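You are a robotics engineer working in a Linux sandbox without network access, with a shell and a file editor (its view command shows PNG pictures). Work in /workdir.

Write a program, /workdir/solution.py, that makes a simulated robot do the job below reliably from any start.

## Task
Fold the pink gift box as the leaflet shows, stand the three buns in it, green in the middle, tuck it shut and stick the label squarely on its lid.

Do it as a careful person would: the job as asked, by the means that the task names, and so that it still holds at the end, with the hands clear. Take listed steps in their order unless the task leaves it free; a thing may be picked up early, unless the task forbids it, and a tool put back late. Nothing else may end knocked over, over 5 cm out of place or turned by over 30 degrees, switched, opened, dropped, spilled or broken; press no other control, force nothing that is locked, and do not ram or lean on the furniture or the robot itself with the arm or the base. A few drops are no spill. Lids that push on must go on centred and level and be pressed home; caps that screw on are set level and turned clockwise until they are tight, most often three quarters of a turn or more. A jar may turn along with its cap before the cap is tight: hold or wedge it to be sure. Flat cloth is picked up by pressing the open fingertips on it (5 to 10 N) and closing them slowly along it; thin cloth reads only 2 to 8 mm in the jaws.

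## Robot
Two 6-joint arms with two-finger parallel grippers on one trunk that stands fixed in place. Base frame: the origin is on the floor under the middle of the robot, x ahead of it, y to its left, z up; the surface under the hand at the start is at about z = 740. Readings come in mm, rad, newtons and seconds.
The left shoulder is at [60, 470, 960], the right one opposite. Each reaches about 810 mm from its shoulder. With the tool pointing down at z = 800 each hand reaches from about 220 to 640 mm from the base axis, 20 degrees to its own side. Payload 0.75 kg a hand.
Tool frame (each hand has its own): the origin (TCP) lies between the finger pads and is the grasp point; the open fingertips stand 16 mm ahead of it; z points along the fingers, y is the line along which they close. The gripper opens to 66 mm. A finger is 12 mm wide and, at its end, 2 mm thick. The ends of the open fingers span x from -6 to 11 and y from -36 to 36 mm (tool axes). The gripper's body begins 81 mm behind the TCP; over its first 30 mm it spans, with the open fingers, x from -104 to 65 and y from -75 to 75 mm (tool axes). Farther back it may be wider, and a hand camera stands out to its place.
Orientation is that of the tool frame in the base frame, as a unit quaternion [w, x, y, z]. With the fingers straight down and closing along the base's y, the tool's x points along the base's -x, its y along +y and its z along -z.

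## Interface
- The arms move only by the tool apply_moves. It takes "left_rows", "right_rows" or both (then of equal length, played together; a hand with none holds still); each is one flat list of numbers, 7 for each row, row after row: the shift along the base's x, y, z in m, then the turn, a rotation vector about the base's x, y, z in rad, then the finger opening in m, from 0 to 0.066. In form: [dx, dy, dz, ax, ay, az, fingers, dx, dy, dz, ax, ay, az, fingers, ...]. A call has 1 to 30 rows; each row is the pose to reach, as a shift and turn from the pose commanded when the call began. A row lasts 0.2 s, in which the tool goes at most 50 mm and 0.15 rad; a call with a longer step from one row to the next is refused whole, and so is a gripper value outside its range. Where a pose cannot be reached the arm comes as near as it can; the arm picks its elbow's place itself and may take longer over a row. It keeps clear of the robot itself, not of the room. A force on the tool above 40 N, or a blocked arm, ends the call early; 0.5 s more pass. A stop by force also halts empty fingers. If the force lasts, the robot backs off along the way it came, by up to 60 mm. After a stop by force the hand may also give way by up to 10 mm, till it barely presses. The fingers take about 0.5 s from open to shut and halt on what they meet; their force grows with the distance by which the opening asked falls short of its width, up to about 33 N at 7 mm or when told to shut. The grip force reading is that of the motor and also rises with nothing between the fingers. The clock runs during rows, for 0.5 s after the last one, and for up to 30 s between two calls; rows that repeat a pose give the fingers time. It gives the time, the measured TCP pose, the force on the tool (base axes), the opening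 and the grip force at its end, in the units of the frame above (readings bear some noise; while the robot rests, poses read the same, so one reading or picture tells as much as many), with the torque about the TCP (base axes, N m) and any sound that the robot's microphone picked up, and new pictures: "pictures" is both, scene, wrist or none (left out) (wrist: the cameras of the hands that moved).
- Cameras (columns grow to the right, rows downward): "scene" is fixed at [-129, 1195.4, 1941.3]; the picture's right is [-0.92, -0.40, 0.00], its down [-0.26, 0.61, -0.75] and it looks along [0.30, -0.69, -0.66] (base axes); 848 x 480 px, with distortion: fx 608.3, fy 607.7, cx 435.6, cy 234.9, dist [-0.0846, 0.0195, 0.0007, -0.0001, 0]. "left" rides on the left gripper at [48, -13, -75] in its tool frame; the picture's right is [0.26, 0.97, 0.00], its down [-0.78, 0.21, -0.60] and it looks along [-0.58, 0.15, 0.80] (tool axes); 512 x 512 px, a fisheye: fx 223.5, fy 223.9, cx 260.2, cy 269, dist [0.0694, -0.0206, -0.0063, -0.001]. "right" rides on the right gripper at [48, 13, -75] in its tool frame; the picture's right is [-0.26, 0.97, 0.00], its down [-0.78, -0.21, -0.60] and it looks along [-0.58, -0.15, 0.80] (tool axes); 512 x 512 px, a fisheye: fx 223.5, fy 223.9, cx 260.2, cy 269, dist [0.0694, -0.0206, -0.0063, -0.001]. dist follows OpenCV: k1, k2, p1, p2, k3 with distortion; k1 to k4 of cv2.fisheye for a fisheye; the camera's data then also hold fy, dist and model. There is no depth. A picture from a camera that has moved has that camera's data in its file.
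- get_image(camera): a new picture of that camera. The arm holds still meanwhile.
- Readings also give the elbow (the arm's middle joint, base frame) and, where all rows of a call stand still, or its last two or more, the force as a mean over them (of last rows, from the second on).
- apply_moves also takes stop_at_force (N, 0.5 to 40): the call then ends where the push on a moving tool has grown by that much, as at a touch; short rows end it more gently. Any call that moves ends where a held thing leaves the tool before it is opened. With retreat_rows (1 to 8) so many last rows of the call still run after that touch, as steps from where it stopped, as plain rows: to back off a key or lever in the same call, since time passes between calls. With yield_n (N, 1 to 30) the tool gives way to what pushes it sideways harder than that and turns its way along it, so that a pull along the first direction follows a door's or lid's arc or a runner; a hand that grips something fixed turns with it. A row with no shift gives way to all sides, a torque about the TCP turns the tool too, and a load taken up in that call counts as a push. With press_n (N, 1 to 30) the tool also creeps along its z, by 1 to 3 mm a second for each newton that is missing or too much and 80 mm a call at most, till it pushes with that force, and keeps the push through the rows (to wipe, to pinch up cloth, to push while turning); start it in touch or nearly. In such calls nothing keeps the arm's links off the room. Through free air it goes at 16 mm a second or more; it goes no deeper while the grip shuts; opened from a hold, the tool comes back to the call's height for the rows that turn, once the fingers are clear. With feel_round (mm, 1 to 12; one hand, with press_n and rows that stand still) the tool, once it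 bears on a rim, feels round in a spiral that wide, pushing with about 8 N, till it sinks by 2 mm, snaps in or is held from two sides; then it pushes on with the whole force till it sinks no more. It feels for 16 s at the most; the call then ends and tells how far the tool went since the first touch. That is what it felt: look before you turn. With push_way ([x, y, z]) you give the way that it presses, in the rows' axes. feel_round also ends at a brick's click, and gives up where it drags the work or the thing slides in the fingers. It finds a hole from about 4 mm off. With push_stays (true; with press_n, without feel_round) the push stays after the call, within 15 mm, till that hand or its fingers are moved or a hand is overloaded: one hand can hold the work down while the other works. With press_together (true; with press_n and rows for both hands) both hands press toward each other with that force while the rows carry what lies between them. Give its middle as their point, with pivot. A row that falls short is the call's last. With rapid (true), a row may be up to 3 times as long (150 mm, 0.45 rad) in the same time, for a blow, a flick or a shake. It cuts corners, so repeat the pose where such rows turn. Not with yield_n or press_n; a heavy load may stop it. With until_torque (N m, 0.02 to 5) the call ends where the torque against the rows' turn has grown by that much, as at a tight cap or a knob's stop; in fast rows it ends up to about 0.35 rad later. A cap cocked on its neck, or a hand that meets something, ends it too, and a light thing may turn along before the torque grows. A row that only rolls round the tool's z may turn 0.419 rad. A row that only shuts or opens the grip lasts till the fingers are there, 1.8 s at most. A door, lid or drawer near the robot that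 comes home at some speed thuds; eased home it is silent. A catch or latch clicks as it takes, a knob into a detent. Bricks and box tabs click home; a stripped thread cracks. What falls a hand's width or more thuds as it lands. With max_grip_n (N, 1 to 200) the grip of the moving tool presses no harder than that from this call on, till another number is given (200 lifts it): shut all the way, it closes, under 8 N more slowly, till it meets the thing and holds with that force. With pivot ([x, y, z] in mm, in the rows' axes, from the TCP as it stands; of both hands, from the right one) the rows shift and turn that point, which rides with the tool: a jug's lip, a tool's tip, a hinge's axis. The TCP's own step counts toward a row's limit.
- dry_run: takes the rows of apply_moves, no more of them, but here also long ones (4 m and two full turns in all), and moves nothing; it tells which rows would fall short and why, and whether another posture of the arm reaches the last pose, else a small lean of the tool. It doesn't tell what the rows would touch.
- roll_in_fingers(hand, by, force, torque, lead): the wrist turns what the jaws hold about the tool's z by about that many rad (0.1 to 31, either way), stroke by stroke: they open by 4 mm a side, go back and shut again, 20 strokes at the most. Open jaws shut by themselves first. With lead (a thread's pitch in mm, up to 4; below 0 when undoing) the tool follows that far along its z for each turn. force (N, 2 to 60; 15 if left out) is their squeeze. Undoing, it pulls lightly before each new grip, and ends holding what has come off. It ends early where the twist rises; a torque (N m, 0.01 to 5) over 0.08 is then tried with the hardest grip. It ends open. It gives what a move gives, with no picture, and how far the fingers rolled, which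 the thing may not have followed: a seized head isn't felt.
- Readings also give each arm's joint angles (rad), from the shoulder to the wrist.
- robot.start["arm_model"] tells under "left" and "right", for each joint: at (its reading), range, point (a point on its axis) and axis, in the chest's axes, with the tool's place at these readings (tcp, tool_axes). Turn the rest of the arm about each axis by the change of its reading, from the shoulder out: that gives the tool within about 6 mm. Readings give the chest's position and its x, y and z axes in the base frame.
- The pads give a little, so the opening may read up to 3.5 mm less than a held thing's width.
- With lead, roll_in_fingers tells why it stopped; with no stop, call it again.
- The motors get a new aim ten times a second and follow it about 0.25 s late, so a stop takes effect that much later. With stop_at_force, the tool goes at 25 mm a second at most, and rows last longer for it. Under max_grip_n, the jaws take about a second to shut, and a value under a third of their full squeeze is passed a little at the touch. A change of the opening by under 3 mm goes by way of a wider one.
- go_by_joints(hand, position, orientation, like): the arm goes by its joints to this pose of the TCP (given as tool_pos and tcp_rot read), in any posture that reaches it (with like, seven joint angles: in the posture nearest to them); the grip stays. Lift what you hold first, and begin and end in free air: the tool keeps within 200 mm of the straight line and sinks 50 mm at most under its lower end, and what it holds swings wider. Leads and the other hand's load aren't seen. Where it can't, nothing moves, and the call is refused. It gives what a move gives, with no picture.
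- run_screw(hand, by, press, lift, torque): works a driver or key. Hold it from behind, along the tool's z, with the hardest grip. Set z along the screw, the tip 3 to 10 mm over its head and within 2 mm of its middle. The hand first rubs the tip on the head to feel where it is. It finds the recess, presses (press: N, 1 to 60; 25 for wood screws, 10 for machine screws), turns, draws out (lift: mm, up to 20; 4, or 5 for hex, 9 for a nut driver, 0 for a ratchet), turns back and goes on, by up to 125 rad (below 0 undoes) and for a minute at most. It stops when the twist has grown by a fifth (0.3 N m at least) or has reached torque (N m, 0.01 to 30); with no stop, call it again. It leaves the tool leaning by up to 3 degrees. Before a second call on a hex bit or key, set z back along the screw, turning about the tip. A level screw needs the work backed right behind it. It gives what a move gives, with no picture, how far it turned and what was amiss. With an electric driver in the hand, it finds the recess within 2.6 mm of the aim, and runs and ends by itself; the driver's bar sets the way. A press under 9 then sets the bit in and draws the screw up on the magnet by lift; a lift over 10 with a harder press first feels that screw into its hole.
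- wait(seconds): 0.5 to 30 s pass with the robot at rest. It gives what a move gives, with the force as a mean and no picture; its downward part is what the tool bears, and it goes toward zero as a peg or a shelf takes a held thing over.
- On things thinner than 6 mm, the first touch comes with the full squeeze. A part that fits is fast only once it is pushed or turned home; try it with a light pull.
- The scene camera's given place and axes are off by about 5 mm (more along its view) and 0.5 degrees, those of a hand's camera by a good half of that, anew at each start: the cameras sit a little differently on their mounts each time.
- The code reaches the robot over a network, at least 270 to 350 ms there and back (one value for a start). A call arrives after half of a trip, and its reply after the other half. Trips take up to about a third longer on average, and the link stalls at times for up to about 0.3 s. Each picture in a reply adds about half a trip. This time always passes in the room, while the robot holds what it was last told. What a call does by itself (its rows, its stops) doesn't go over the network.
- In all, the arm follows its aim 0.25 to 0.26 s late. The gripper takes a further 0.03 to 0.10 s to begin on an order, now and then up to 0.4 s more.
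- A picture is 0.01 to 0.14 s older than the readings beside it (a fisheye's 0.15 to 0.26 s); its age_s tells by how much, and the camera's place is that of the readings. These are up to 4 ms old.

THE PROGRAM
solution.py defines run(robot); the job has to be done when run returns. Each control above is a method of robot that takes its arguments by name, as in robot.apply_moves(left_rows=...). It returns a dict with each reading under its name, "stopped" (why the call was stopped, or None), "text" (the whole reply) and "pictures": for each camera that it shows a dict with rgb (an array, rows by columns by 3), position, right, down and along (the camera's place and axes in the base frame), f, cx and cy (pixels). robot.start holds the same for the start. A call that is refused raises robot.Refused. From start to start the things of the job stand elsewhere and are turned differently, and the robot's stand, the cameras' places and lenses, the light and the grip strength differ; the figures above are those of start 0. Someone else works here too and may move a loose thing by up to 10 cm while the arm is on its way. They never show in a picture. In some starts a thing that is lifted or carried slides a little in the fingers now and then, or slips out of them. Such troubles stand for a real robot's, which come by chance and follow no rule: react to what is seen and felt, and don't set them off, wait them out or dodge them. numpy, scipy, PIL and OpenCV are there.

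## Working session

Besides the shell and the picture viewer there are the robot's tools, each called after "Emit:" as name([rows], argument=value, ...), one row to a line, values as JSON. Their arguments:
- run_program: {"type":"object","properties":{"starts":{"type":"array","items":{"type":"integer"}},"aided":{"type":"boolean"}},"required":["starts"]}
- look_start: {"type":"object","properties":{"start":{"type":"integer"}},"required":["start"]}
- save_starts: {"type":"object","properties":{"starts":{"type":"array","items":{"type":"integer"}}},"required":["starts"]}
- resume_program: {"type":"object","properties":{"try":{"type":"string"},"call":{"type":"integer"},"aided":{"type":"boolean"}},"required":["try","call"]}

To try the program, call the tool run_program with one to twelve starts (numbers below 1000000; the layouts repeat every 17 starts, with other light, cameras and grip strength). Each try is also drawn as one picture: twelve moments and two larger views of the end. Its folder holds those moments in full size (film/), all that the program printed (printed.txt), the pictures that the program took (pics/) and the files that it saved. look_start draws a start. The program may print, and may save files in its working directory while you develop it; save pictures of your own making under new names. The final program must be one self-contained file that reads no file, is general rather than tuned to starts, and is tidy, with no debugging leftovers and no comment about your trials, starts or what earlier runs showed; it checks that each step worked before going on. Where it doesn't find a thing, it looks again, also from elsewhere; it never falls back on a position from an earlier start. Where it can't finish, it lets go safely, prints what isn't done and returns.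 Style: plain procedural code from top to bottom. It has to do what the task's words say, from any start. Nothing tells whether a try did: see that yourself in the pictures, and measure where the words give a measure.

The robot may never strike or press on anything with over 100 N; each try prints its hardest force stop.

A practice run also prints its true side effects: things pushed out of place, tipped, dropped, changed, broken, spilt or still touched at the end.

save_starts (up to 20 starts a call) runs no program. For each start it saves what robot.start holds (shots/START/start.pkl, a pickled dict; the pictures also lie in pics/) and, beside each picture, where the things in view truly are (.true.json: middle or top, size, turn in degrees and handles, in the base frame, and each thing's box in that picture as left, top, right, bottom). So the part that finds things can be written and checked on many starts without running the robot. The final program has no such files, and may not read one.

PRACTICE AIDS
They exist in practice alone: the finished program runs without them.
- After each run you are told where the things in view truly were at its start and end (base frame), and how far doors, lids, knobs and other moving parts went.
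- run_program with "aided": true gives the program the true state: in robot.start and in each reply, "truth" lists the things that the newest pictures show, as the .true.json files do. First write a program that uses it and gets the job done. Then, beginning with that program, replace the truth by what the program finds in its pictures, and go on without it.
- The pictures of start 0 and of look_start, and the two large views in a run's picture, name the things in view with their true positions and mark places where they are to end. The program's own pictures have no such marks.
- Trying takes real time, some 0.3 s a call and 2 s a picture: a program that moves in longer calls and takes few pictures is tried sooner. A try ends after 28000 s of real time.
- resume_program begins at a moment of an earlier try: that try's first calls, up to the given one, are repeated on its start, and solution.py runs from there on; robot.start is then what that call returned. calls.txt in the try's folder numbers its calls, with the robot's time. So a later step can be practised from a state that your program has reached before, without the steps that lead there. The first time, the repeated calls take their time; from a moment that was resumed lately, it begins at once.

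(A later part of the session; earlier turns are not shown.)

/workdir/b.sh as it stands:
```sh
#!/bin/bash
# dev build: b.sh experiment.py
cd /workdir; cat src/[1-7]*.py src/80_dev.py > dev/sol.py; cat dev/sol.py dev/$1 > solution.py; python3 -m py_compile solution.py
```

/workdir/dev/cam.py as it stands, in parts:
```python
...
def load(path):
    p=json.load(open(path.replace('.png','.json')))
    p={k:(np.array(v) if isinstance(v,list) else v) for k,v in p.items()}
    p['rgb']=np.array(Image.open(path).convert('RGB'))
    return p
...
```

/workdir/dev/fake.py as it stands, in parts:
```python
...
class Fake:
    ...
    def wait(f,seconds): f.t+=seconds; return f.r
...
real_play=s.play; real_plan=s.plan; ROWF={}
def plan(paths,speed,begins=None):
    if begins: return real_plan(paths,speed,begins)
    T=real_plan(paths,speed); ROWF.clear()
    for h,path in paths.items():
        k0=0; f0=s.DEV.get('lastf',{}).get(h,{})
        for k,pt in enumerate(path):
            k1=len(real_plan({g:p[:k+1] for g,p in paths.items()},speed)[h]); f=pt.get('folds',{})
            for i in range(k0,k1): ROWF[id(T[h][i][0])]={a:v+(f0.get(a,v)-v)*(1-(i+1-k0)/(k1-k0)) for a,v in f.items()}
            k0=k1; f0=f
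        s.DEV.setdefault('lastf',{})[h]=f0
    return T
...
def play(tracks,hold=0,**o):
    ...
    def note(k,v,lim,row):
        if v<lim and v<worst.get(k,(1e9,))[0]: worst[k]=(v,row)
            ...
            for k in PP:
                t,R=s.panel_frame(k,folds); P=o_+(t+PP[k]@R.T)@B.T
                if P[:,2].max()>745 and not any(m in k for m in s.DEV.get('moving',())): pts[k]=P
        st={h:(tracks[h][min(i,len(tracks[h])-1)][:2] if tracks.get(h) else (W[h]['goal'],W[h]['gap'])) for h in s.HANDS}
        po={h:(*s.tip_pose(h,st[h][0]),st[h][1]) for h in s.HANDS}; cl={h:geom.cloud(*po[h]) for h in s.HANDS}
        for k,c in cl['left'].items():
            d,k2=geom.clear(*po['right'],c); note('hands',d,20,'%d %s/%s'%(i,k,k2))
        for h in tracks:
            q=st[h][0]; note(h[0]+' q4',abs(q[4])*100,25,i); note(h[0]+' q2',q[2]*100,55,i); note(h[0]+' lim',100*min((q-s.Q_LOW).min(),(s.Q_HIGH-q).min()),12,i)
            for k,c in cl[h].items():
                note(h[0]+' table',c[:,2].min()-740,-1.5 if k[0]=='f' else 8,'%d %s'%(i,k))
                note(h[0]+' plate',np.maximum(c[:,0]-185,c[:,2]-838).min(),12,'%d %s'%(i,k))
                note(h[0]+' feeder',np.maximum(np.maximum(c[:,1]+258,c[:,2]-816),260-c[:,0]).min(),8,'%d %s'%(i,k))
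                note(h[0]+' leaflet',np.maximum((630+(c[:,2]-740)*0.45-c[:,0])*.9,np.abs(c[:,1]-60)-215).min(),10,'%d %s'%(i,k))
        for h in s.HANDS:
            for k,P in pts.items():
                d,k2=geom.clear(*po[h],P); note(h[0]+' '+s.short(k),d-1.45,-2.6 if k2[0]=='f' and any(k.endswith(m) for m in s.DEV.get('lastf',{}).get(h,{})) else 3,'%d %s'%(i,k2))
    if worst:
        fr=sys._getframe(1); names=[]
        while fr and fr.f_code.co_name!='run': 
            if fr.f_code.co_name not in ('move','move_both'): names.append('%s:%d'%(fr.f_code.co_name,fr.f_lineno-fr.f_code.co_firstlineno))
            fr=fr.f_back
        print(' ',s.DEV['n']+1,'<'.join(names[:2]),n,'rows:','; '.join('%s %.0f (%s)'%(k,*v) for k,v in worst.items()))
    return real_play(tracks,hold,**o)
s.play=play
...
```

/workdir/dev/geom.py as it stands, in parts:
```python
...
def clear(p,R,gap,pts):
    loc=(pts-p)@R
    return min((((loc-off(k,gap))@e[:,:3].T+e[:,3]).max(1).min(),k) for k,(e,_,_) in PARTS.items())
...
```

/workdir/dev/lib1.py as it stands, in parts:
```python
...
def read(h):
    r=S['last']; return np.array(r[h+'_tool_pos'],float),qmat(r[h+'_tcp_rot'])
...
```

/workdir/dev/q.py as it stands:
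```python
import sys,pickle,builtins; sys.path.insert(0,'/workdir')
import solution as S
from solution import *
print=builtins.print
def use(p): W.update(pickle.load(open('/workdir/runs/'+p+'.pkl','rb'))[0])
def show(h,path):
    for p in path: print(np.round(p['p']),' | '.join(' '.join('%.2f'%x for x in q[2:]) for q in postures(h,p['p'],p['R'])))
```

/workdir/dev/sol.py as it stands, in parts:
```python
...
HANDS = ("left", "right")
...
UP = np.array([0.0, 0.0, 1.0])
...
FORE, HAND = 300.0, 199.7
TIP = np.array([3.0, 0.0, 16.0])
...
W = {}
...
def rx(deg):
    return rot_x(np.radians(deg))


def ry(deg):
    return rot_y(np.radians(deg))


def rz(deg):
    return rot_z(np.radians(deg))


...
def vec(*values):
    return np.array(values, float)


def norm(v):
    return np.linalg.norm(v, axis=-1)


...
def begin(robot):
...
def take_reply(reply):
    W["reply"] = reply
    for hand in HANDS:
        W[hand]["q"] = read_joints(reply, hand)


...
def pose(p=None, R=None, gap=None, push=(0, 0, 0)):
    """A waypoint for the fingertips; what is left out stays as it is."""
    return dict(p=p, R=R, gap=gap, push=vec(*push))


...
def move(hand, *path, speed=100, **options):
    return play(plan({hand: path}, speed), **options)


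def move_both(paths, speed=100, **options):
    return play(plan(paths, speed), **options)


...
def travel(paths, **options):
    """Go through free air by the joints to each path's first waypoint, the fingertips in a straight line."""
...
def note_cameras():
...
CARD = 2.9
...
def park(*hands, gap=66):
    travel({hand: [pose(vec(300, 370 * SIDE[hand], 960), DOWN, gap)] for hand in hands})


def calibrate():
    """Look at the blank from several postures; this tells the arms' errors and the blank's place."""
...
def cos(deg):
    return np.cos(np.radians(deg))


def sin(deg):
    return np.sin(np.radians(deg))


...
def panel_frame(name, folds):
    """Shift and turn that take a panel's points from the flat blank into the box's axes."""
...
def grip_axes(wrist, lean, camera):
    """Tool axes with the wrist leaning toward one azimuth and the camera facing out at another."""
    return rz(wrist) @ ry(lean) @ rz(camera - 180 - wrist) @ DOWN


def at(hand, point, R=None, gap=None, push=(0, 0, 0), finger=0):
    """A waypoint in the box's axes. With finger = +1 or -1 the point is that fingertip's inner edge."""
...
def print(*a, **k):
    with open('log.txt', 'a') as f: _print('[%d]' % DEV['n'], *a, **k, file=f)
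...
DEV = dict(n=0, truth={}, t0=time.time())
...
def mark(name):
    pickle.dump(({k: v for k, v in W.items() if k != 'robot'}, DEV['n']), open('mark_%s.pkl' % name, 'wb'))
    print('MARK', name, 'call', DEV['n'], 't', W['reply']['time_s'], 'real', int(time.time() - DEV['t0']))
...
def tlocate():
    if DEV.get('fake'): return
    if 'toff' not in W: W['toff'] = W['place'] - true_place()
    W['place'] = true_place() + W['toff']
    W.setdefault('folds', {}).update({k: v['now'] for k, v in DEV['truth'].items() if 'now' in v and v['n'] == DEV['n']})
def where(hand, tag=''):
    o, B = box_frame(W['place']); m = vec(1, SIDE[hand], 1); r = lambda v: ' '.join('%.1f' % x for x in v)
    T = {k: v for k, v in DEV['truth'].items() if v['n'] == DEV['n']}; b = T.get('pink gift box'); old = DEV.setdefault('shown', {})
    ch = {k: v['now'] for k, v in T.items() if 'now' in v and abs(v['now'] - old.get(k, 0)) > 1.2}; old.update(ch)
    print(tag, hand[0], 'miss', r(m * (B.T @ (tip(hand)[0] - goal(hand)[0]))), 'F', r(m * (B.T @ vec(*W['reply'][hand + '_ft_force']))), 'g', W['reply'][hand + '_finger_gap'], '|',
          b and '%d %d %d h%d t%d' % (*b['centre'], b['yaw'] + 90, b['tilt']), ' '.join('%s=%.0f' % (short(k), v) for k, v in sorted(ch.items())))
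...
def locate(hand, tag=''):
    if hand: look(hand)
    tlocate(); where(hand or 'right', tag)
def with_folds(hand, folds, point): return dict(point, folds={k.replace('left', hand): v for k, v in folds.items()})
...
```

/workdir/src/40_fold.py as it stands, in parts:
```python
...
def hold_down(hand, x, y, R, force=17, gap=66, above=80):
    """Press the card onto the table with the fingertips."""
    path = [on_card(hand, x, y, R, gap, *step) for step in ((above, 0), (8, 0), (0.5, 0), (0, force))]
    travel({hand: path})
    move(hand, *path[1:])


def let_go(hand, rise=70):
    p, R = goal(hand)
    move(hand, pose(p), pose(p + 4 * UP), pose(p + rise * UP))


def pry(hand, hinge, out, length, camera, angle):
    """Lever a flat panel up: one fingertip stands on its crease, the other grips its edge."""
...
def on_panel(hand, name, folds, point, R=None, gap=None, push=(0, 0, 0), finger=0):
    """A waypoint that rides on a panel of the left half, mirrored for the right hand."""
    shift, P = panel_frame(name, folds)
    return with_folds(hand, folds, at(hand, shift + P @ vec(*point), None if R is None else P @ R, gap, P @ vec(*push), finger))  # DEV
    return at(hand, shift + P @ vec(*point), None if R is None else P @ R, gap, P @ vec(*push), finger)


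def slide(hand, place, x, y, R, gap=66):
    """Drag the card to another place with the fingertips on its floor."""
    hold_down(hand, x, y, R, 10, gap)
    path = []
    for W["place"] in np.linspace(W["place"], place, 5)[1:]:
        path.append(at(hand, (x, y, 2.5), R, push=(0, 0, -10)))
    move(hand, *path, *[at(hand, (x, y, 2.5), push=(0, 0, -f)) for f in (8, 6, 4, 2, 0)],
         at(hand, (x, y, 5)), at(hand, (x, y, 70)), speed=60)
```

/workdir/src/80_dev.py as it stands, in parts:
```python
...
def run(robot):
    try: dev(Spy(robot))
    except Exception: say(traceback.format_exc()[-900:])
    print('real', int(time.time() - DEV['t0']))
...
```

View /workdir/runs/024_start9/film.png

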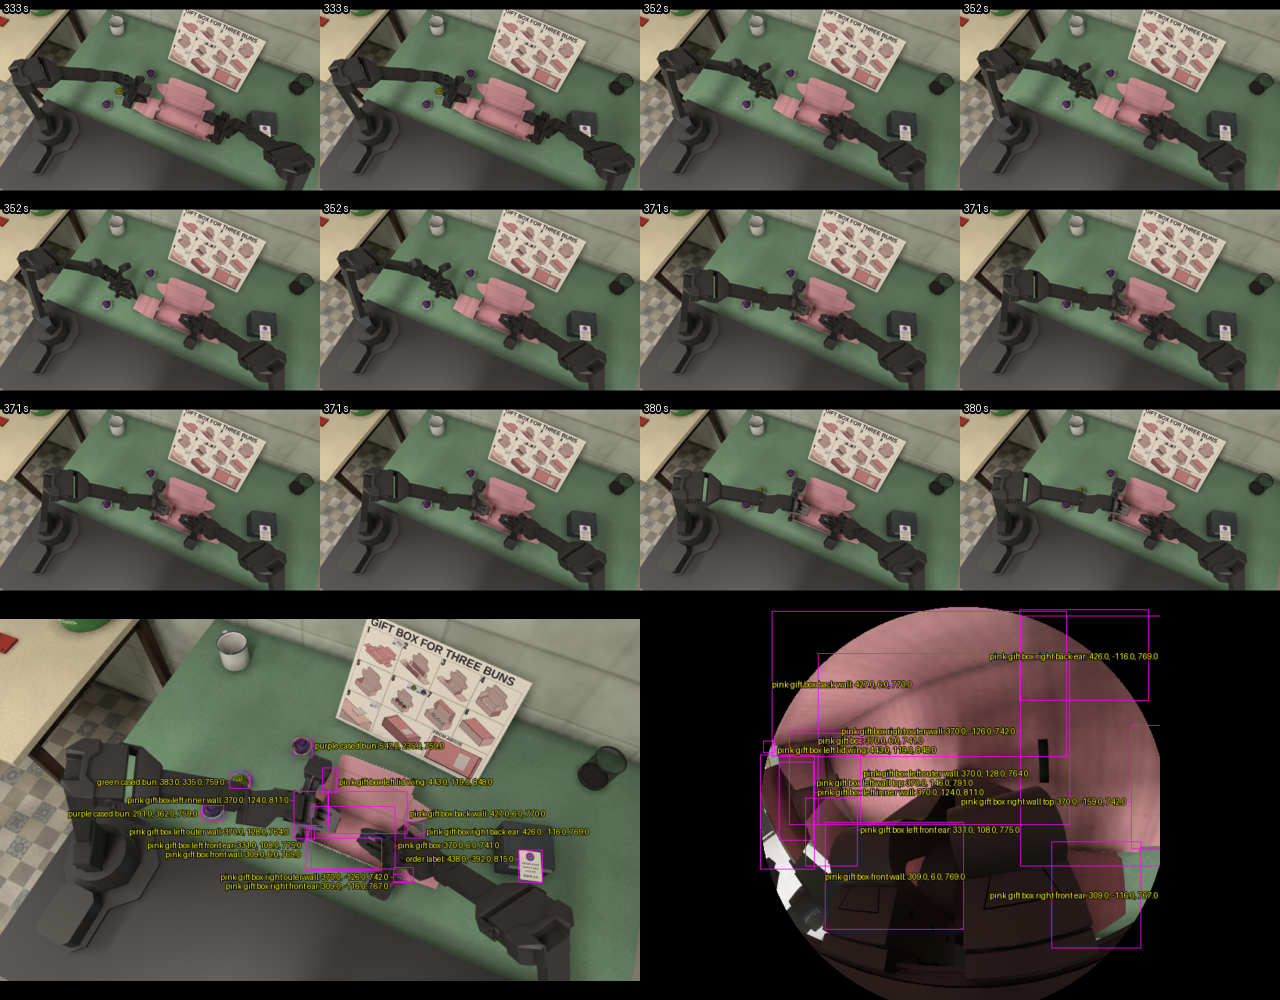

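```bash
cd /workdir && python3 - <<'E'
import re
s=open('src/40_fold.py').read()
s=s[:s.index('def slide(')]
s+='''def slide(place):
    """Drag the flat blank to a place with both hands on its side panels."""
    R = grip_axes(0, 0, 150)

    def both(*steps):
        return {hand: [at(hand, (20, 125, z), R, 66, -force * UP) for z, force in steps] for hand in HANDS}

    travel(both((60, 0)))
    move_both(both((10, 0), (3, 0), (2.5, 6)))
    paths = {hand: [] for hand in HANDS}
    for W["place"] in np.linspace(W["place"], place, 5)[1:]:
        for hand, path in both((2.5, 6)).items():
            paths[hand] += path
    for hand, path in both(*[(2.5, force) for force in (5, 4, 3, 2, 1, 0, 0)], (5, 0)).items():
        paths[hand] += path
    move_both(paths, speed=50)
    move_both(both((70, 0)))


def on_wall(hand, wall, angle, point, R, gap):
    """A waypoint on a long wall. Far overfolded, the box is rolled a little to keep the hand off the table."""
    shift, P = panel_frame(wall, {wall: angle})
    roll, pivot = rx(np.interp(angle, (120, 160), (0, 13))), vec(0, -103.5, 0)
    return with_folds(hand, {wall: angle}, at(hand, pivot + roll @ (shift + P @ point - pivot), roll @ P @ R, gap))  # DEV
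    return at(hand, pivot + roll @ (shift + P @ point - pivot), roll @ P @ R, gap)


def front_pinch(angle, gap=0, back=0):
    R = rz(-18) @ grip_axes(180, 90, 90)
    return on_wall("right", "front wall", angle, vec(-83, 75, CARD / 2) - back * R[:, 2], R, gap)


def back_pinch(angle, gap=0, back=0):
    R = rz(-37) @ grip_axes(90, 90, 180)
    return on_wall("right", "back wall", angle, vec(100 + 0.7 * back, 91 + 0.75 * back, CARD / 2), R, gap)


def swing(pinch, start, end):
    move("right", *[pinch(a) for a in np.linspace(start, end, int(abs(end - start) / 5) + 2)[1:]])


def rest(seconds):
    take_reply(W["robot"].wait(seconds=seconds))


def raise_front_wall():
    hold_down("left", 12, 85, grip_axes(100, 40, 100), gap=40)
    locate("right")
    pry("right", (-51, 80), 180, 59, 90, 42)
    W["folds"]["front wall"] = 20
    locate("right")

    def behind(angle, up=0, out=0):
        point = (-53 - 58.5 * cos(angle) - out, 75, max(58.5 * sin(angle) - 12, 6) + up)
        return with_folds("right", {"front wall": angle}, at("right", point, grip_axes(90, 18, 90), 50, finger=-1))

    angle = W["folds"]["front wall"]
    travel({"right": [behind(angle, 45, 6), front_pinch(90, 20), front_pinch(125), front_pinch(155)]})
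    move("right", behind(angle, 0, 6), *[behind(a) for a in np.linspace(angle, 90, 8)], speed=60)
    where("right", "raised")  # DEV
    move("right", front_pinch(88, 14, 12), front_pinch(88, 14), front_pinch(88), hold=2)
    W["folds"]["front wall"] = 88
    let_go("left", 15)
    move("left", at("left", (30, 150, 70)))


def crease_wall(pinch, wall, start, peak):
    swing(pinch, start, peak)
    where("right", "over")  # DEV
    rest(8)
    swing(pinch, peak, 92)
    W["folds"][wall] = 90


def ear_pinch(wall, ear, gap=0, back=0, finger=0):
    point = vec(74, 124, CARD / 2 - 2 * finger) + back * vec(0.9, 0.6, 0)
    return on_panel("right", "left back ear", {"back wall": wall, "left back ear": ear}, point,
                    rz(-38) @ grip_axes(90, 90, 180), gap, finger=finger)


def raise_back_wall():
    hold_down("left", 0, 156, grip_axes(90, 28, 90))
    locate("right")
    pry("right", (70, 99), 90, 48.7, 180, 33)
    locate("right")
    under = [at("right", point, grip_axes(60, 33, 170), 30, finger=1) for point in
             ((78, 158, 40), (78, 155, 10), (78, 153, 4.5), (78, 142, 4.5), (78, 139, 13), (77, 132, 22))]
    up = [ear_pinch(a, np.interp(a, (0, 45, 90), (62, 38, -4))) for a in np.linspace(0, 98, 14)]
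    travel({"right": under[:1] + up})
    move("right", *under[1:], ear_pinch(0, 62, 30, finger=1), speed=45)
    move("right", ear_pinch(0, 62, 6, finger=1), ear_pinch(0, 62), hold=2)
    move("right", *up)
    where("right", "up")  # DEV
    move("right", ear_pinch(80, -4), ear_pinch(62, 0), ear_pinch(62, 0, 50), ear_pinch(54, 0, 50, 20), back_pinch(52, 50, 110))
    W["folds"]["back wall"] = 42


def grip_back_wall(angle):
    travel({"right": [back_pinch(angle, 50, 110)] + [back_pinch(a) for a in np.linspace(angle, 152, 8)]})
    move("right", back_pinch(angle, 50), back_pinch(angle), hold=3)
    where("right", "deep")  # DEV


def fold_ear(hand, wall, peak=142):
    way, name = (1 if wall == "back" else -1), "left %s ear" % wall
    leans = ((62, 85, 100), (45, 50, 60), (90, 100, 115)) if way > 0 else ((108, 95, 80), (30, 32, 46), (90, 90, 90))

    def behind(angle, off=0, up=0, out=0):
        shift, P = panel_frame(name, {wall + " wall": 92, name: angle})
        R = grip_axes(*[np.interp(angle, (0, 80, 145), lean) for lean in leans])
        point = shift + P @ vec(way * 82, 136, -3.5 - off) + vec(0, out, up)
        return with_folds(hand, {name: angle}, at(hand, point, R, 0, P[:, 2] * (off == 0) * max(angle, 0) / 108))

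    start = W["folds"].get("%s %s ear" % (hand, wall), 0)
    path = [behind(start, 10, 50, 40), behind(start, 10)] + [behind(a) for a in np.linspace(start, peak, 12)]
    travel({hand: path})
    move(hand, *path[1:], speed=70)
    where(hand, "ear")  # DEV
    rest(6)
    move(hand, *[behind(a, 1) for a in np.linspace(peak, 70, 6)], behind(70, 3, 70, 30))
    W["folds"]["%s %s ear" % (hand, wall)] = 84


def side_pose(hand, outer, inner, lean, gap, finger, off=0, up=0):
    """A fingertip on the inner wall's outside. A gap below zero sets the other fingertip's y instead."""
    top = inner * np.interp(inner, (22, 100), (0.1, 0.5))
    folds = {"left outer wall": outer, "left wall top": top, "left inner wall": inner - top}
    shift, P = panel_frame("left inner wall", folds)
    point = shift + P @ vec(-14, 204, -off) + UP * up
    R = ry(np.interp(lean, (18, 38), (-20, 0))) @ grip_axes(90, lean, 180)
    if gap < 0:
        gap = min((-gap - point[1]) / cos(lean), 66)
    return with_folds(hand, folds, at(hand, point, R, gap, finger=finger))


def lift_side(hand):
    under = [at(hand, (-14, y, z), grip_axes(90, 38, 180), 44, finger=1)
             for y, z in ((240, 50), (238, 10), (234, 4.5), (210, 4.5))]
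    lift = [side_pose(hand, *step, 44, 1) for step in
            ((10, 22, 42), (25, 28, 46), (45, 36, 40), (62, 45, 30), (76, 56, 20), (84, 70, 12), (85, 90, 10))]
    travel({hand: under + lift})
    move(hand, *under[1:], *lift, speed=60, hold=10)
    where(hand, "lifted")  # DEV
    move(hand, *[side_pose(hand, *step, 44, 1) for step in ((78, 70, 14), (62, 52, 22), (42, 36, 32))],
         side_pose(hand, 42, 36, 32, 44, 1, 8, 45), speed=80)
    W["folds"].update({hand + " outer wall": 50, hand + " wall top": 17, hand + " inner wall": 22})


def roll_side(hand):
    outer = W["folds"][hand + " outer wall"]
    inner = W["folds"][hand + " wall top"] + W["folds"][hand + " inner wall"]

    def push(outer, inner, lean, y, off=1, up=0):
        return side_pose(hand, outer, inner, lean, -y, -1, off, up)

    path = [push(outer, inner, 34, 300, 12, 40), push(outer, inner, 34, 300, 10), push(outer, inner, 34, 300, 2),
            push((outer + 80) / 2, (inner + 66) / 2, 30, 300, 2), push(80, 66, 24, 135), push(86, 80, 20, 120),
            push(86, 95, 15, 112), push(87, 110, 10, 108), push(87, 125, 4, 107.5), push(87, 140, 0, 107.5, 0.5)]
    travel({hand: path})
    move(hand, *path[1:], speed=50)
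    where(hand, 140)  # DEV
    move(hand, push(88, 155, 0, 107, 0), push(89, 168, 0, 106, 0), speed=30)
    where(hand, 168)  # DEV
    move(hand, at(hand, (-14, 100.3, 24), None, 0), hold=2)
    where(hand, "pinched")  # DEV
'''
open('src/40_fold.py','w').write(s)
E
cat > dev/e18.py <<'E'
def dev(robot):
    begin(robot); note_cameras(); calibrate(); mark('cal'); tlocate(); W['folds']={}
    slide(vec(375,10,0)); locate('right'); mark('slid')
    raise_front_wall()
    W['place']=vec(335,15,0); move('right',front_pinch(88),speed=50)
    crease_wall(front_pinch,'front wall',88,158)
    move('right',front_pinch(92,24),front_pinch(92,24,60)); locate('right'); mark('front')
    raise_back_wall(); locate('right')
    grip_back_wall(52); let_go('left'); park('left'); mark('deep')
    crease_wall(back_pinch,'back wall',52,152)
    move('right',back_pinch(90,24)); locate('right','rest'); move('right',back_pinch(90),hold=2)
    W['place']=vec(368,10,0); move('right',back_pinch(90),speed=50); mark('back')
    travel({'left':[at('left',(-20,250,100),grip_axes(90,0,10))]}); locate('left')
    pry('left',(-14,167),90,57,0,42); move('left',at('left',(-20,250,100),grip_axes(90,0,10))); locate('left')
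    fold_ear('left','back'); fold_ear('left','front'); locate('left'); mark('ears')
    move('right',back_pinch(90,40),back_pinch(90,40,110)); locate('right')
    travel({'right':[at('right',(-40,200,120),grip_axes(0,0,20),0)]})
    hold_down('right',-5,50,ry(-12)@grip_axes(90,22,0),14,0,100); locate('left'); mark('floor')
    lift_side('left'); locate('left'); mark('lifted'); roll_side('left'); mark('rolled')
    move('left',pose(gap=30),at('left',(-34,100,110))); locate('left')
E
./b.sh e18.py && python3 dev/fake.py; cat /tmp/fake/log.txt | grep -v miss | tail -5
python3 - <<'E'
import json,glob
for s in range(17):
    try: T=json.load(open(glob.glob(f'/workdir/shots/{s}/pics/*scene.true.json')[0]))
    except Exception as e: print(s,e); continue
    T=T if isinstance(T,list) else T.get('things',T)
    print(s,[(t['name'][:5],)+tuple(int(v) for v in t['centre'][:2])+((int(t['yaw']),) if 'bun' not in t['name'] else ()) for t in T if 'bun' in t['name'] or t['name'] in('pink gift box','order label')])
E
```

```text
  4 travel:29<calibrate:8 18 rows: l q4 22 (17); r q4 22 (17)
  5 travel:29<calibrate:8 39 rows: l q4 23 (0); r q4 23 (0)
Traceback (most recent call last):
  File "/workdir/solution.py", line 926, in run
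    try: dev(Spy(robot))
         ~~~^^^^^^^^^^^^
  File "/workdir/solution.py", line 976, in dev
    raise_front_wall()
    ~~~~~~~~~~~~~~~~^^
  File "/workdir/solution.py", line 781, in raise_front_wall
    travel({"right": [behind(angle, 45, 6), front_pinch(90, 20), front_pinch(125), front_pinch(155)]})
    ~~~~~~^^^^^^^^^^^^^^^^^^^^^^^^^^^^^^^^^^^^^^^^^^^^^^^^^^^^^^^^^^^^^^^^^^^^^^^^^^^^^^^^^^^^^^^^^^^^
  File "/workdir/solution.py", line 304, in travel
    ends = {hand: posture_for(hand, path) for hand, path in paths.items()}
                  ~~~~~~~~~~~^^^^^^^^^^^^
  File "/workdir/solution.py", line 297, in posture_for
    raise Trouble("the %s hand cannot work at %s" % (hand, np.round(path[0]["p"])))
s.Trouble: the right hand cannot work at [286. -65. 793.]

fake ok 22 calls 60 s [375.  10.   0.]
  File "/workdir/solution.py", line 297, in posture_for
    raise Trouble("the %s hand cannot work at %s" % (hand, np.round(path[0]["p"])))
s.Trouble: the right hand cannot work at [286. -65. 793.]

[22] real 2
0 [('pink ', 342, -40, -113), ('purpl', 303, 330), ('green', 411, 261), ('purpl', 585, 212), ('order', 467, -349, -113)]
1 [('pink ', 357, -48, -89), ('purpl', 260, 358), ('green', 447, 227), ('purpl', 426, 346), ('order', 495, -322, -100)]
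2 [('pink ', 359, -28, -58), ('purpl', 282, 341), ('green', 399, 339), ('purpl', 620, 261), ('order', 520, -346, -87)]
3 [('pink ', 334, 21, -113), ('purpl', 291, 332), ('green', 414, 332), ('purpl', 573, 296), ('order', 417, -360, -84)]
4 [('pink ', 341, 26, -123), ('purpl', 258, 278), ('green', 381, 345), ('purpl', 499, 321), ('order', 452, -350, -93)]
5 [('pink ', 374, 48, -112), ('purpl', 246, 246), ('green', 367, 338), ('purpl', 580, 270), ('order', 368, -387, -87)]
6 [('pink ', 339, 16, -80), ('purpl', 305, 371), ('green', 403, 310), ('purpl', 523, 255), ('order', 431, -343, -87)]
7 [('pink ', 336, -39, -68), ('purpl', 241, 274), ('green', 509, 221), ('purpl', 488, 335), ('order', 320, -385, -100)]
8 [('pink ', 335, -20, -58), ('purpl', 325, 218), ('green', 398, 338), ('purpl', 555, 278), ('order', 415, -384, -81)]
9 [('pink ', 351, 5, -90), ('purpl', 291, 362), ('green', 383, 335), ('purpl', 547, 235), ('order', 438, -392, -74)]
10 [('pink ', 363, 11, -58), ('purpl', 266, 315), ('green', 395, 295), ('purpl', 519, 283), ('order', 502, -403, -58)]
11 [('pink ', 353, -25, -116), ('purpl', 320, 222), ('green', 539, 208), ('purpl', 427, 380), ('order', 294, -323, -107)]
12 [('pink ', 348, 46, -92), ('purpl', 249, 354), ('green', 384, 368), ('purpl', 484, 258), ('order', 466, -341, -102)]
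13 [('pink ', 329, -10, -91), ('purpl', 317, 340), ('green', 407, 286), ('purpl', 541, 355), ('order', 541, -348, -105)]
14 [('pink ', 381, -13, -84), ('purpl', 249, 345), ('green', 286, 241), ('purpl', 504, 379), ('order', 528, -334, -82)]
15 [('pink ', 316, 14, -55), ('purpl', 288, 375), ('green', 317, 277), ('purpl', 577, 263), ('order', 319, -397, -125)]
16 [('pink ', 331, -31, -71), ('purpl', 354, 236), ('green', 393, 341), ('purpl', 631, 200), ('order', 357, -342, -115)]
```

```bash
cd /workdir && sed -i 's/front_pinch(90, 20), front_pinch(125), front_pinch(155)\]/front_pinch(90, 20)]/' src/40_fold.py && sed -i 's/say(traceback.format_exc()\[-900:\])/say(" < ".join("%s:%d" % (f.name, f.lineno) for f in traceback.extract_tb(sys.exc_info()[2])[::-1]), repr(sys.exc_info()[1])[:300])/' src/80_dev.py && ./b.sh e18.py && python3 dev/fake.py
```

```text
  4 travel:29<calibrate:8 18 rows: l q4 22 (17); r q4 22 (17)
  5 travel:29<calibrate:8 39 rows: l q4 23 (0); r q4 23 (0)
  25 raise_front_wall:15<dev:3 4 rows: r RFE 1 (3 f+)
  26 let_go:2<raise_front_wall:17 7 rows: r RFE 1 (0 f+)
  27 raise_front_wall:18<dev:3 5 rows: r RFE 1 (0 f+)
  28 dev:4 5 rows: r RFE -0 (3 f+); r FW -7 (3 f+)
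plan:269 < plan:24 < move:277 < swing:762 < crease_wall:791 < dev:978 < run:926 Trouble('the right hand cannot reach [313. -53. 791.]')
fake ok 28 calls 74 s [335.  15.   0.]
```

```bash
cd /workdir/dev && python3 - <<'E'
from q import *
use('017_start9/mark_pry2')
for h in HANDS: W[h]['cal']=np.zeros(18)
def wr(p): 
    w=p['p']-p['R']@TIP-p['R'][:,2]*HAND; return int(norm(w-vec(60,-470,960)))
for pl in [(335,15,0),(335,0,0),(320,0,0),(335,15,-10),(335,15,-20),(350,15,-20)]:
    W['place']=vec(*pl)
    print(pl,[wr(front_pinch(a)) for a in (90,120,140,158)],[wr(back_pinch(a)) for a in (52,90,130,152)],[wr(ear_pinch(a,np.interp(a, (0, 45, 90), (62, 38, -4)))) for a in (0,20,45,70,98)])
E
```

```text
(335, 15, 0) [412, 487, 547, 584] [497, 397, 318, 304] [568, 499, 425, 393, 376]
(335, 0, 0) [400, 476, 537, 574] [490, 389, 308, 292] [561, 492, 417, 385, 369]
(320, 0, 0) [391, 465, 526, 563] [477, 376, 298, 284] [548, 479, 404, 372, 356]
(335, 15, -10) [409, 462, 516, 549] [444, 357, 304, 304] [520, 453, 382, 347, 333]
(335, 15, -20) [413, 441, 486, 514] [392, 324, 304, 317] [471, 409, 345, 309, 297]
(350, 15, -20) [420, 451, 497, 526] [405, 335, 310, 322] [484, 421, 356, 320, 308]
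```

```bash
cd /workdir/dev && python3 - <<'E'
from q import *
use('017_start9/mark_pry2')
for h in HANDS: W[h]['cal']=np.zeros(18)
for pl in [(335,15,0),(335,0,0),(350,15,-15)]:
    W['place']=vec(*pl); print(pl)
    show('right',[front_pinch(a) for a in (90,120,140,150,158)]+[back_pinch(a) for a in (52,90,130,152)]+[ear_pinch(a,np.interp(a, (0, 45, 90), (62, 38, -4))) for a in (0,45,98)])
E
```

```text
(335, 15, 0)
[284. -60. 773.] 1.84 0.33 0.54 -0.84 | 1.84 -2.81 -0.54 2.31
[299. -60. 769.] 1.47 0.66 1.14 -1.05 | 1.47 -2.48 -1.14 2.09
[308. -56. 782.] 1.08 0.73 1.58 -0.84 | 1.08 -2.41 -1.58 2.30
[311. -55. 787.] 0.89 0.81 1.77 -0.70 | 0.89 -2.33 -1.77 2.44
[313. -53. 791.] 
[416. -76. 780.] 1.41 1.22 1.21 -1.49 | 1.41 -1.92 -1.21 1.65
[386. -76. 790.] 1.91 1.61 0.72 -2.34 | 1.91 -1.53 -0.72 0.80
[355. -73. 790.] 2.23 2.78 0.71 2.44 | 2.23 -0.36 -0.71 -0.70
[344. -68. 799.] 2.28 0.03 -0.85 -1.29
[409. -96. 763.] 0.90 0.69 1.58 0.22 | 0.90 -2.45 -1.58 -2.92
[ 392. -104.  768.] 1.78 1.07 0.70 -0.89 | 1.78 -2.07 -0.70 2.25
[ 385. -109.  764.] 1.99 1.70 0.72 -2.67 | 1.99 -1.44 -0.72 0.47
(335, 0, 0)
[284. -75. 773.] 1.90 0.35 0.52 -0.88 | 1.90 -2.79 -0.52 2.26
[299. -75. 769.] 1.53 0.66 1.12 -1.09 | 1.53 -2.48 -1.12 2.05
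[308. -71. 782.] 1.16 0.72 1.57 -0.88 | 1.16 -2.43 -1.57 2.27
[311. -70. 787.] 0.98 0.79 1.75 -0.74 | 0.98 -2.35 -1.75 2.40
[313. -68. 791.] 0.84 0.87 1.88 -0.62
[416. -91. 780.] 1.45 1.21 1.22 -1.52 | 1.45 -1.93 -1.22 1.62
[386. -91. 790.] 1.94 1.61 0.74 -2.37 | 1.94 -1.54 -0.74 0.77
[355. -88. 790.] 2.27 2.75 0.74 2.44 | 2.27 -0.40 -0.74 -0.70
[344. -83. 799.] 2.33 -0.00 -0.89 -1.28
[ 409. -111.  763.] 0.97 0.68 1.56 0.18 | 0.97 -2.46 -1.56 -2.96
[ 392. -119.  768.] 1.82 1.08 0.71 -0.93 | 1.82 -2.06 -0.71 2.21
[ 385. -124.  764.] 2.03 1.69 0.74 -2.70 | 2.03 -1.45 -0.74 0.44
(350, 15, -15)
[281. -44. 773.] 1.81 0.16 0.50 -0.38 | 1.81 -2.98 -0.50 2.76
[296. -48. 769.] 1.60 0.77 0.94 -0.92 | 1.60 -2.37 -0.94 2.22
[305. -47. 782.] 1.32 0.86 1.35 -0.78 | 1.32 -2.28 -1.35 2.36
[309. -46. 787.] 1.20 0.93 1.51 -0.69 | 1.20 -2.21 -1.51 2.45
[311. -45. 791.] 1.11 1.00 1.62 -0.61 | 1.11 -2.14 -1.62 2.53
[405. -94. 780.] 1.75 1.50 1.01 -1.67 | 1.75 -1.64 -1.01 1.47
[376. -86. 790.] 2.10 2.11 0.58 -2.60 | 2.10 -1.03 -0.58 0.54
[347. -76. 790.] 2.26 -2.93 0.72 2.22 | 2.26 0.22 -0.72 -0.92
[337. -68. 799.] 2.24 -2.57 0.87 1.68 | 2.24 0.57 -0.87 -1.46
[ 393. -112.  763.] 1.34 0.81 1.28 0.20 | 1.34 -2.33 -1.28 -2.94
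[ 374. -115.  768.] 2.00 1.40 0.49 -0.98 | 2.00 -1.74 -0.49 2.16
[ 366. -118.  764.] 2.20 2.25 0.64 -2.96 | 2.20 -0.89 -0.64 0.18
```

```bash
cd /workdir && sed -i 's/vec(335,15,0)/vec(345,15,-10)/' dev/e18.py && ./b.sh e18.py && python3 dev/fake.py | tail -n +6
```

```text
  28 dev:4 5 rows: r FW -6 (3 f+); r RFE -1 (3 f+)
  29 swing:1<crease_wall:1 15 rows: r RFE 1 (2 f+); r FW -5 (8 f-); r lim 8 (14)
  31 swing:1<crease_wall:4 14 rows: r FW -5 (5 f-); r RFE 1 (10 f+)
  40 pry:18<raise_back_wall:3 16 rows: r lim 1 (15)
  41 pry:23<raise_back_wall:3 5 rows: r lim 2 (0)
  43 travel:29<raise_back_wall:8 14 rows: r feeder 5 (13 rail)
  44 raise_back_wall:9<dev:7 16 rows: r feeder -5 (3 rail)
  46 raise_back_wall:11<dev:7 27 rows: r feeder 5 (16 rail); l LLW 2 (26 cam)
  47 raise_back_wall:13<dev:7 17 rows: r RBE -1 (0 f-); r feeder -18 (13 eye)
  49 travel:29<grip_back_wall:1 34 rows: r q4 0 (16); r feeder 1 (33 rail)
  51 grip_back_wall:2<dev:8 8 rows: r feeder -11 (1 rail); r RLW -1 (7 f-); r L -1 (7 f+); r RBE -1 (7 f-)
  52 let_go:2<dev:8 10 rows: r L 3 (0 f-); r RBE -3 (0 f-); r RLW -12 (0 f-)
  53 travel:29<park:1 18 rows: r L 3 (0 f-); r RBE -3 (0 f-); r RLW -12 (0 f-)
  54 swing:1<crease_wall:1 21 rows: r L -4 (14 f+); r RBE -4 (14 f+); r RLW -14 (16 f+); r BW -4 (14 f+); r plate 8 (20 cam)
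  56 swing:1<crease_wall:4 13 rows: r RLW -15 (3 f+); r L -4 (5 f+); r RBE -4 (5 f+); r BW -4 (5 f+)
  57 dev:10 1 rows: r RLW 3 (0 rail)
  59 dev:10 1 rows: r L -1 (0 f+); r RBE -1 (0 f+); r RLW -1 (0 f+)
  60 dev:11 4 rows: r RLW -14 (2 f-); r L -1 (3 f+); r RBE -2 (2 f-)
  61 travel:29<dev:12 27 rows: r L -1 (0 f+); r RBE -1 (0 f+); r RLW -1 (0 f+)
  63 travel:29<pry:13 3 rows: r L -1 (0 f+); r RBE -1 (0 f+); r RLW -1 (0 f+)
  64 pry:14<dev:13 2 rows: r L -1 (0 f+); r RBE -1 (0 f+); r RLW -1 (0 f+)
  65 pry:15<dev:13 7 rows: r L -1 (0 f+); r RBE -1 (0 f+); r RLW -1 (0 f+)
  66 pry:18<dev:13 13 rows: r L -1 (0 f+); r RBE -1 (0 f+); r RLW -1 (0 f+)
  67 pry:23<dev:13 5 rows: r L -1 (0 f+); r RBE -1 (0 f+); r RLW -1 (0 f+)
  68 dev:13 7 rows: l LLW 2 (0 eye); r L -1 (0 f+); r RBE -1 (0 f+); r RLW -1 (0 f+)
  70 travel:29<fold_ear:12 15 rows: r L -1 (0 f+); r RBE -1 (0 f+); r RLW -1 (0 f+)
  71 fold_ear:13<dev:14 17 rows: r L -1 (0 f+); r RBE -1 (0 f+); r RLW -1 (0 f+); l LLW -1 (16 f+)
  73 fold_ear:16<dev:14 10 rows: l LLW -0 (0 f+); r L -1 (0 f+); r RBE -1 (0 f+); r RLW -1 (0 f+)
  74 travel:29<fold_ear:12 5 rows: r L -1 (0 f+); r RBE -1 (0 f+); r RLW -1 (0 f+)
  75 fold_ear:13<dev:14 17 rows: r L -1 (0 f+); r RBE -1 (0 f+); r RLW -1 (0 f+); l q4 22 (4); l LFE -3 (5 f+); l LLW -11 (16 rail)
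  77 fold_ear:16<dev:14 10 rows: l LLW -11 (1 rail); r L -1 (0 f+); r RBE -1 (0 f+); r RLW -1 (0 f+)
  79 dev:15 7 rows: r RLW 3 (0 rail)
  81 travel:29<dev:16 22 rows: r q4 3 (9)
  83 hold_down:4<dev:17 10 rows: r FW 2 (9 f+); r RFE 3 (9 f+)
  85 travel:29<lift_side:5 15 rows: r FW 2 (0 f+); r RFE 3 (0 f+)
  86 lift_side:6<dev:18 27 rows: r FW 2 (0 f+); r RFE 3 (0 f+); l LIW -6 (9 f+); l TF 1 (26 cam)
  88 lift_side:8<dev:18 11 rows: r FW 2 (0 f+); r RFE 3 (0 f+)
  90 travel:29<roll_side:10 2 rows: r FW 2 (0 f+); r RFE 3 (0 f+)
  91 roll_side:11<dev:18 21 rows: r FW 2 (0 f+); r RFE 3 (0 f+); l TF -4 (17 cam); l LFE 1 (19 f+)
  92 roll_side:13<dev:18 3 rows: l TF -4 (1 cam); l LFE -0 (2 f+); r FW 2 (0 f+); r RFE 3 (0 f+)
  93 roll_side:15<dev:18 1 rows: l FW 3 (0 f+); l TF -4 (0 cam); l LFE -5 (0 f+); r FW 2 (0 f+); r RFE 3 (0 f+)
  94 dev:19 6 rows: l FW 3 (0 f-); l TF -4 (0 cam); l LOW 1 (0 f+); l LIW -1 (0 f+); r FW 2 (0 f+); r RFE 3 (0 f+)
fake ok 95 calls 258 s [368.  10.   0.]
```

```bash
cd /workdir && python3 - <<'E'
s=open('src/40_fold.py').read()
i=s.index('def front_pinch('); j=s.index('def fold_ear(')
m=s[i:j].replace('"right"','"@"').replace('"left"','"right"').replace('"@"','"left"')
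open('src/40_fold.py','w').write(s[:i]+m+s[j:])
s=open('dev/e18.py').read().replace("'right'","'@'").replace("'left'","'right'").replace("'@'","'left'")
s=s.replace('vec(345,15,-10)','vec(345,10,8)').replace('vec(368,10,0)','vec(368,50,0)')
open('dev/e18.py','w').write(s)
s=open('dev/fake.py').read()
s=s.replace('''                d,k2=geom.clear(*po[h],P); note(''','''                if h not in tracks and not any(ROWF.values()): continue
                d,k2=geom.clear(*po[h],P)
                if k2[0]=='f' and 0<=st[h][1]<25 and s.DEV.get('pinch',{}).get(h): continue
                note(''')
s=s.replace("s.DEV.setdefault('lastf',{})[h]=f0","s.DEV.setdefault('lastf',{})[h]=f0; s.DEV.setdefault('pinch',{})[h]=set(f0) in ({'back wall'},{'front wall'})\n        if s.DEV['pinch'][h] and path[-1]['gap']==0: s.DEV['after']=f0")
s=s.replace("    return real_play(tracks,hold,**o)","    W.get('folds',{}).update(s.DEV.pop('after',{}))\n    return real_play(tracks,hold,**o)")
s=s.replace("note(h[0]+' q4',abs(q[4])*100,25,i);","note(h[0]+' q4',abs(q[4])*100,-1 if sys._getframe(1).f_code.co_name=='travel' else 22,i);")
open('dev/fake.py','w').write(s)
E
./b.sh e18.py && python3 dev/fake.py
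```

```text
  29 swing:1<crease_wall:1 15 rows: l lim 11 (14)
  35 hold_down:4<raise_back_wall:1 10 rows: r feeder 4 (5 eye)
  40 pry:18<raise_back_wall:3 16 rows: l lim 11 (15)
  46 raise_back_wall:11<dev:7 27 rows: r RLW 2 (26 cam)
  52 let_go:2<dev:8 10 rows: r feeder 4 (5 eye)
  54 swing:1<crease_wall:1 21 rows: l plate 10 (20 cam)
  60 dev:11 5 rows: l LLW -11 (0 rail)
  68 dev:13 7 rows: r RLW 2 (0 eye)
  71 fold_ear:13<dev:14 17 rows: r RLW -1 (16 f-)
  73 fold_ear:16<dev:14 10 rows: r RLW -0 (0 f-)
  75 fold_ear:13<dev:14 17 rows: r q4 19 (4); r RFE -3 (5 f-); r RLW -11 (16 rail)
  77 fold_ear:16<dev:14 10 rows: r RLW -11 (0 rail)
  83 hold_down:4<dev:17 10 rows: l FW 2 (9 f+); l LFE 3 (9 f-)
  85 travel:29<lift_side:5 15 rows: r feeder 8 (14 f-)
  86 lift_side:6<dev:18 27 rows: r feeder -30 (4 rail); l FW 2 (0 f+); l LFE 3 (0 f-); r RIW -6 (9 f-); r TF 1 (26 cam)
  88 lift_side:8<dev:18 11 rows: l FW 2 (0 f+); l LFE 3 (0 f-)
  90 travel:29<roll_side:10 2 rows: l FW 2 (0 f+); l LFE 3 (0 f-)
  91 roll_side:11<dev:18 21 rows: l FW 2 (0 f+); l LFE 3 (0 f-); r TF -4 (17 cam); r RFE 1 (19 f-)
  92 roll_side:13<dev:18 3 rows: l FW 2 (0 f+); l LFE 3 (0 f-); r TF -4 (1 cam); r RFE -0 (2 f-)
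  93 roll_side:15<dev:18 1 rows: r FW 3 (0 f+); r TF -4 (0 cam); r RFE -5 (0 f-)
  94 dev:19 6 rows: r FW 3 (0 f+); r TF -4 (0 cam); r ROW 1 (0 f-); r RIW -1 (0 f-)
fake ok 95 calls 259 s [368.  50.   0.]
```

```bash
cd /workdir/dev && python3 - <<'E'
from q import *
use('017_start9/mark_pry2')
for h in HANDS: W[h]['cal']=np.zeros(18)
for h,pl in [('right',(368,50,0)),('left',(368,0,0)),('right',(350,50,15)),('right',(385,50,-15))]:
  for tilt in (0,-10):
    W['place']=vec(*pl); print(h,pl,tilt)
    show(h,[at(h,(-5,y,z),ry(tilt)@grip_axes(90,l,0)) for y,z,l in ((220,20,38),(175,60,46),(130,90,30),(100,80,12),(100,24,0))])
E
```

```text
right (368, 50, 0) 0
[ 363. -170.  760.] 2.13 1.35 0.58 2.44 | 2.13 -1.79 -0.58 -0.70
[ 363. -125.  800.] 2.08 1.47 0.66 2.44 | 2.08 -1.67 -0.66 -0.70
[363. -80. 830.] 1.83 0.68 0.62 -2.90 | 1.83 -2.46 -0.62 0.25
[363. -50. 820.] 1.48 0.17 0.91 -2.34 | 1.48 -2.98 -0.91 0.81
[363. -50. 764.] 1.30 0.00 1.05 -2.19
right (368, 50, 0) -10
[ 363. -170.  760.] 2.23 1.73 0.47 2.02 | 2.23 -1.42 -0.47 -1.13
[ 363. -125.  800.] 2.17 1.75 0.56 2.08 | 2.17 -1.39 -0.56 -1.06
[363. -80. 830.] 1.93 0.64 0.40 -2.92 | 1.93 -2.50 -0.40 0.22
[363. -50. 820.] 1.60 -0.03 0.74 -2.18
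[363. -50. 764.] 1.42 -0.19 0.90 -2.02 | 1.42 2.95 -0.90 1.12
left (368, 0, 0) 0
[363. 220. 760.] 2.21 1.32 0.63 2.33 | 2.21 -1.82 -0.63 -0.81
[363. 175. 800.] 2.18 1.43 0.72 2.35 | 2.18 -1.71 -0.72 -0.80
[363. 130. 830.] 1.97 -2.39 -0.62 0.08
[363. 100. 820.] 1.67 0.19 0.84 -2.43 | 1.67 -2.95 -0.84 0.71
[363. 100. 764.] 1.53 -0.00 0.94 -2.25
left (368, 0, 0) -10
[363. 220. 760.] 2.31 1.68 0.54 1.92 | 2.31 -1.47 -0.54 -1.22
[363. 175. 800.] 2.27 1.70 0.63 2.00 | 2.27 -1.45 -0.63 -1.14
[363. 130. 830.] 2.07 -2.35 -0.40 -0.01
[363. 100. 820.] 1.79 -0.00 0.65 -2.27
[363. 100. 764.] 1.64 -0.20 0.78 -2.05 | 1.64 2.94 -0.78 1.09
right (350, 50, 15) 0
[ 402. -164.  760.] 1.83 0.98 0.81 2.57 | 1.83 -2.16 -0.81 -0.57
[ 390. -120.  800.] 1.81 1.12 0.89 2.55 | 1.81 -2.02 -0.89 -0.59
[379. -77. 830.] 1.65 -2.49 -0.84 0.02
[371. -48. 820.] 1.40 0.20 1.00 -2.64 | 1.40 -2.94 -1.00 0.50
[371. -48. 764.] 1.26 0.00 1.07 -2.46
right (350, 50, 15) -10
[ 402. -164.  760.] 1.96 1.20 0.67 2.26 | 1.96 -1.94 -0.67 -0.88
[ 390. -120.  800.] 1.93 1.30 0.77 2.28 | 1.93 -1.85 -0.77 -0.87
[379. -77. 830.] 1.79 -2.43 -0.62 -0.12
[371. -48. 820.] 1.56 0.09 0.76 -2.57
[371. -48. 764.] 1.43 -0.15 0.85 -2.32 | 1.43 2.99 -0.85 0.82
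right (385, 50, -15) 0
[ 323. -161.  760.] 2.33 2.00 0.41 2.15 | 2.33 -1.14 -0.41 -0.99
[ 335. -118.  800.] 2.27 2.05 0.47 2.18 | 2.27 -1.10 -0.47 -0.96
[347. -74. 830.] 1.93 0.57 0.42 -2.50 | 1.93 -2.57 -0.42 0.64
[354. -45. 820.] 1.51 0.10 0.86 -2.00
[354. -45. 764.] 1.30 0.00 1.05 -1.91
right (385, 50, -15) -10
[ 323. -161.  760.] 2.39 2.57 0.38 1.58 | 2.39 -0.58 -0.38 -1.56
[ 335. -118.  800.] 2.32 2.48 0.42 1.70 | 2.32 -0.66 -0.42 -1.44
[347. -74. 830.] 1.99 0.18 0.26 -2.16 | 1.99 -2.96 -0.26 0.99
[354. -45. 820.] 1.58 -0.15 0.77 -1.79 | 1.58 2.99 -0.77 1.35
[354. -45. 764.] 1.37 -0.20 0.97 -1.73 | 1.37 2.94 -0.97 1.41
```

```bash
cd /workdir && python3 - <<'E'
s=open('src/40_fold.py').read()
s=s.replace('vec(-14, 204, -off)','vec(-9, 204, -off)').replace('(18, 38), (-20, 0)','(18, 38), (-26, 0)').replace('(-14, y, z)','(-9, y, z)').replace('(-14, 100.3, 24)','(-9, 100.3, 26)')
open('src/40_fold.py','w').write(s)
E
sed -i 's/vec(368,50,0)/vec(368,30,0)/; s/hold_down(.left.,-5,50,/hold_down("left",0,50,/' dev/e18.py; ./b.sh e18.py && python3 dev/fake.py | tail -8
```

```text
  77 fold_ear:16<dev:14 10 rows: r RLW -11 (0 rail)
  85 travel:29<lift_side:5 15 rows: r feeder 0 (14 f-)
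  86 lift_side:6<dev:18 27 rows: r feeder -31 (4 rail); r RIW -6 (9 f-)
  91 roll_side:11<dev:18 21 rows: r RFE 1 (20 f-)
  92 roll_side:13<dev:18 3 rows: r RFE -0 (2 f-); r FW 2 (2 f+)
  93 roll_side:15<dev:18 1 rows: r FW 2 (0 f+); r RFE -5 (0 f-)
  94 dev:19 6 rows: r FW 2 (0 f+); r ROW 2 (0 f-); r RIW -1 (0 f-)
fake ok 95 calls 259 s [368.  30.   0.]
```

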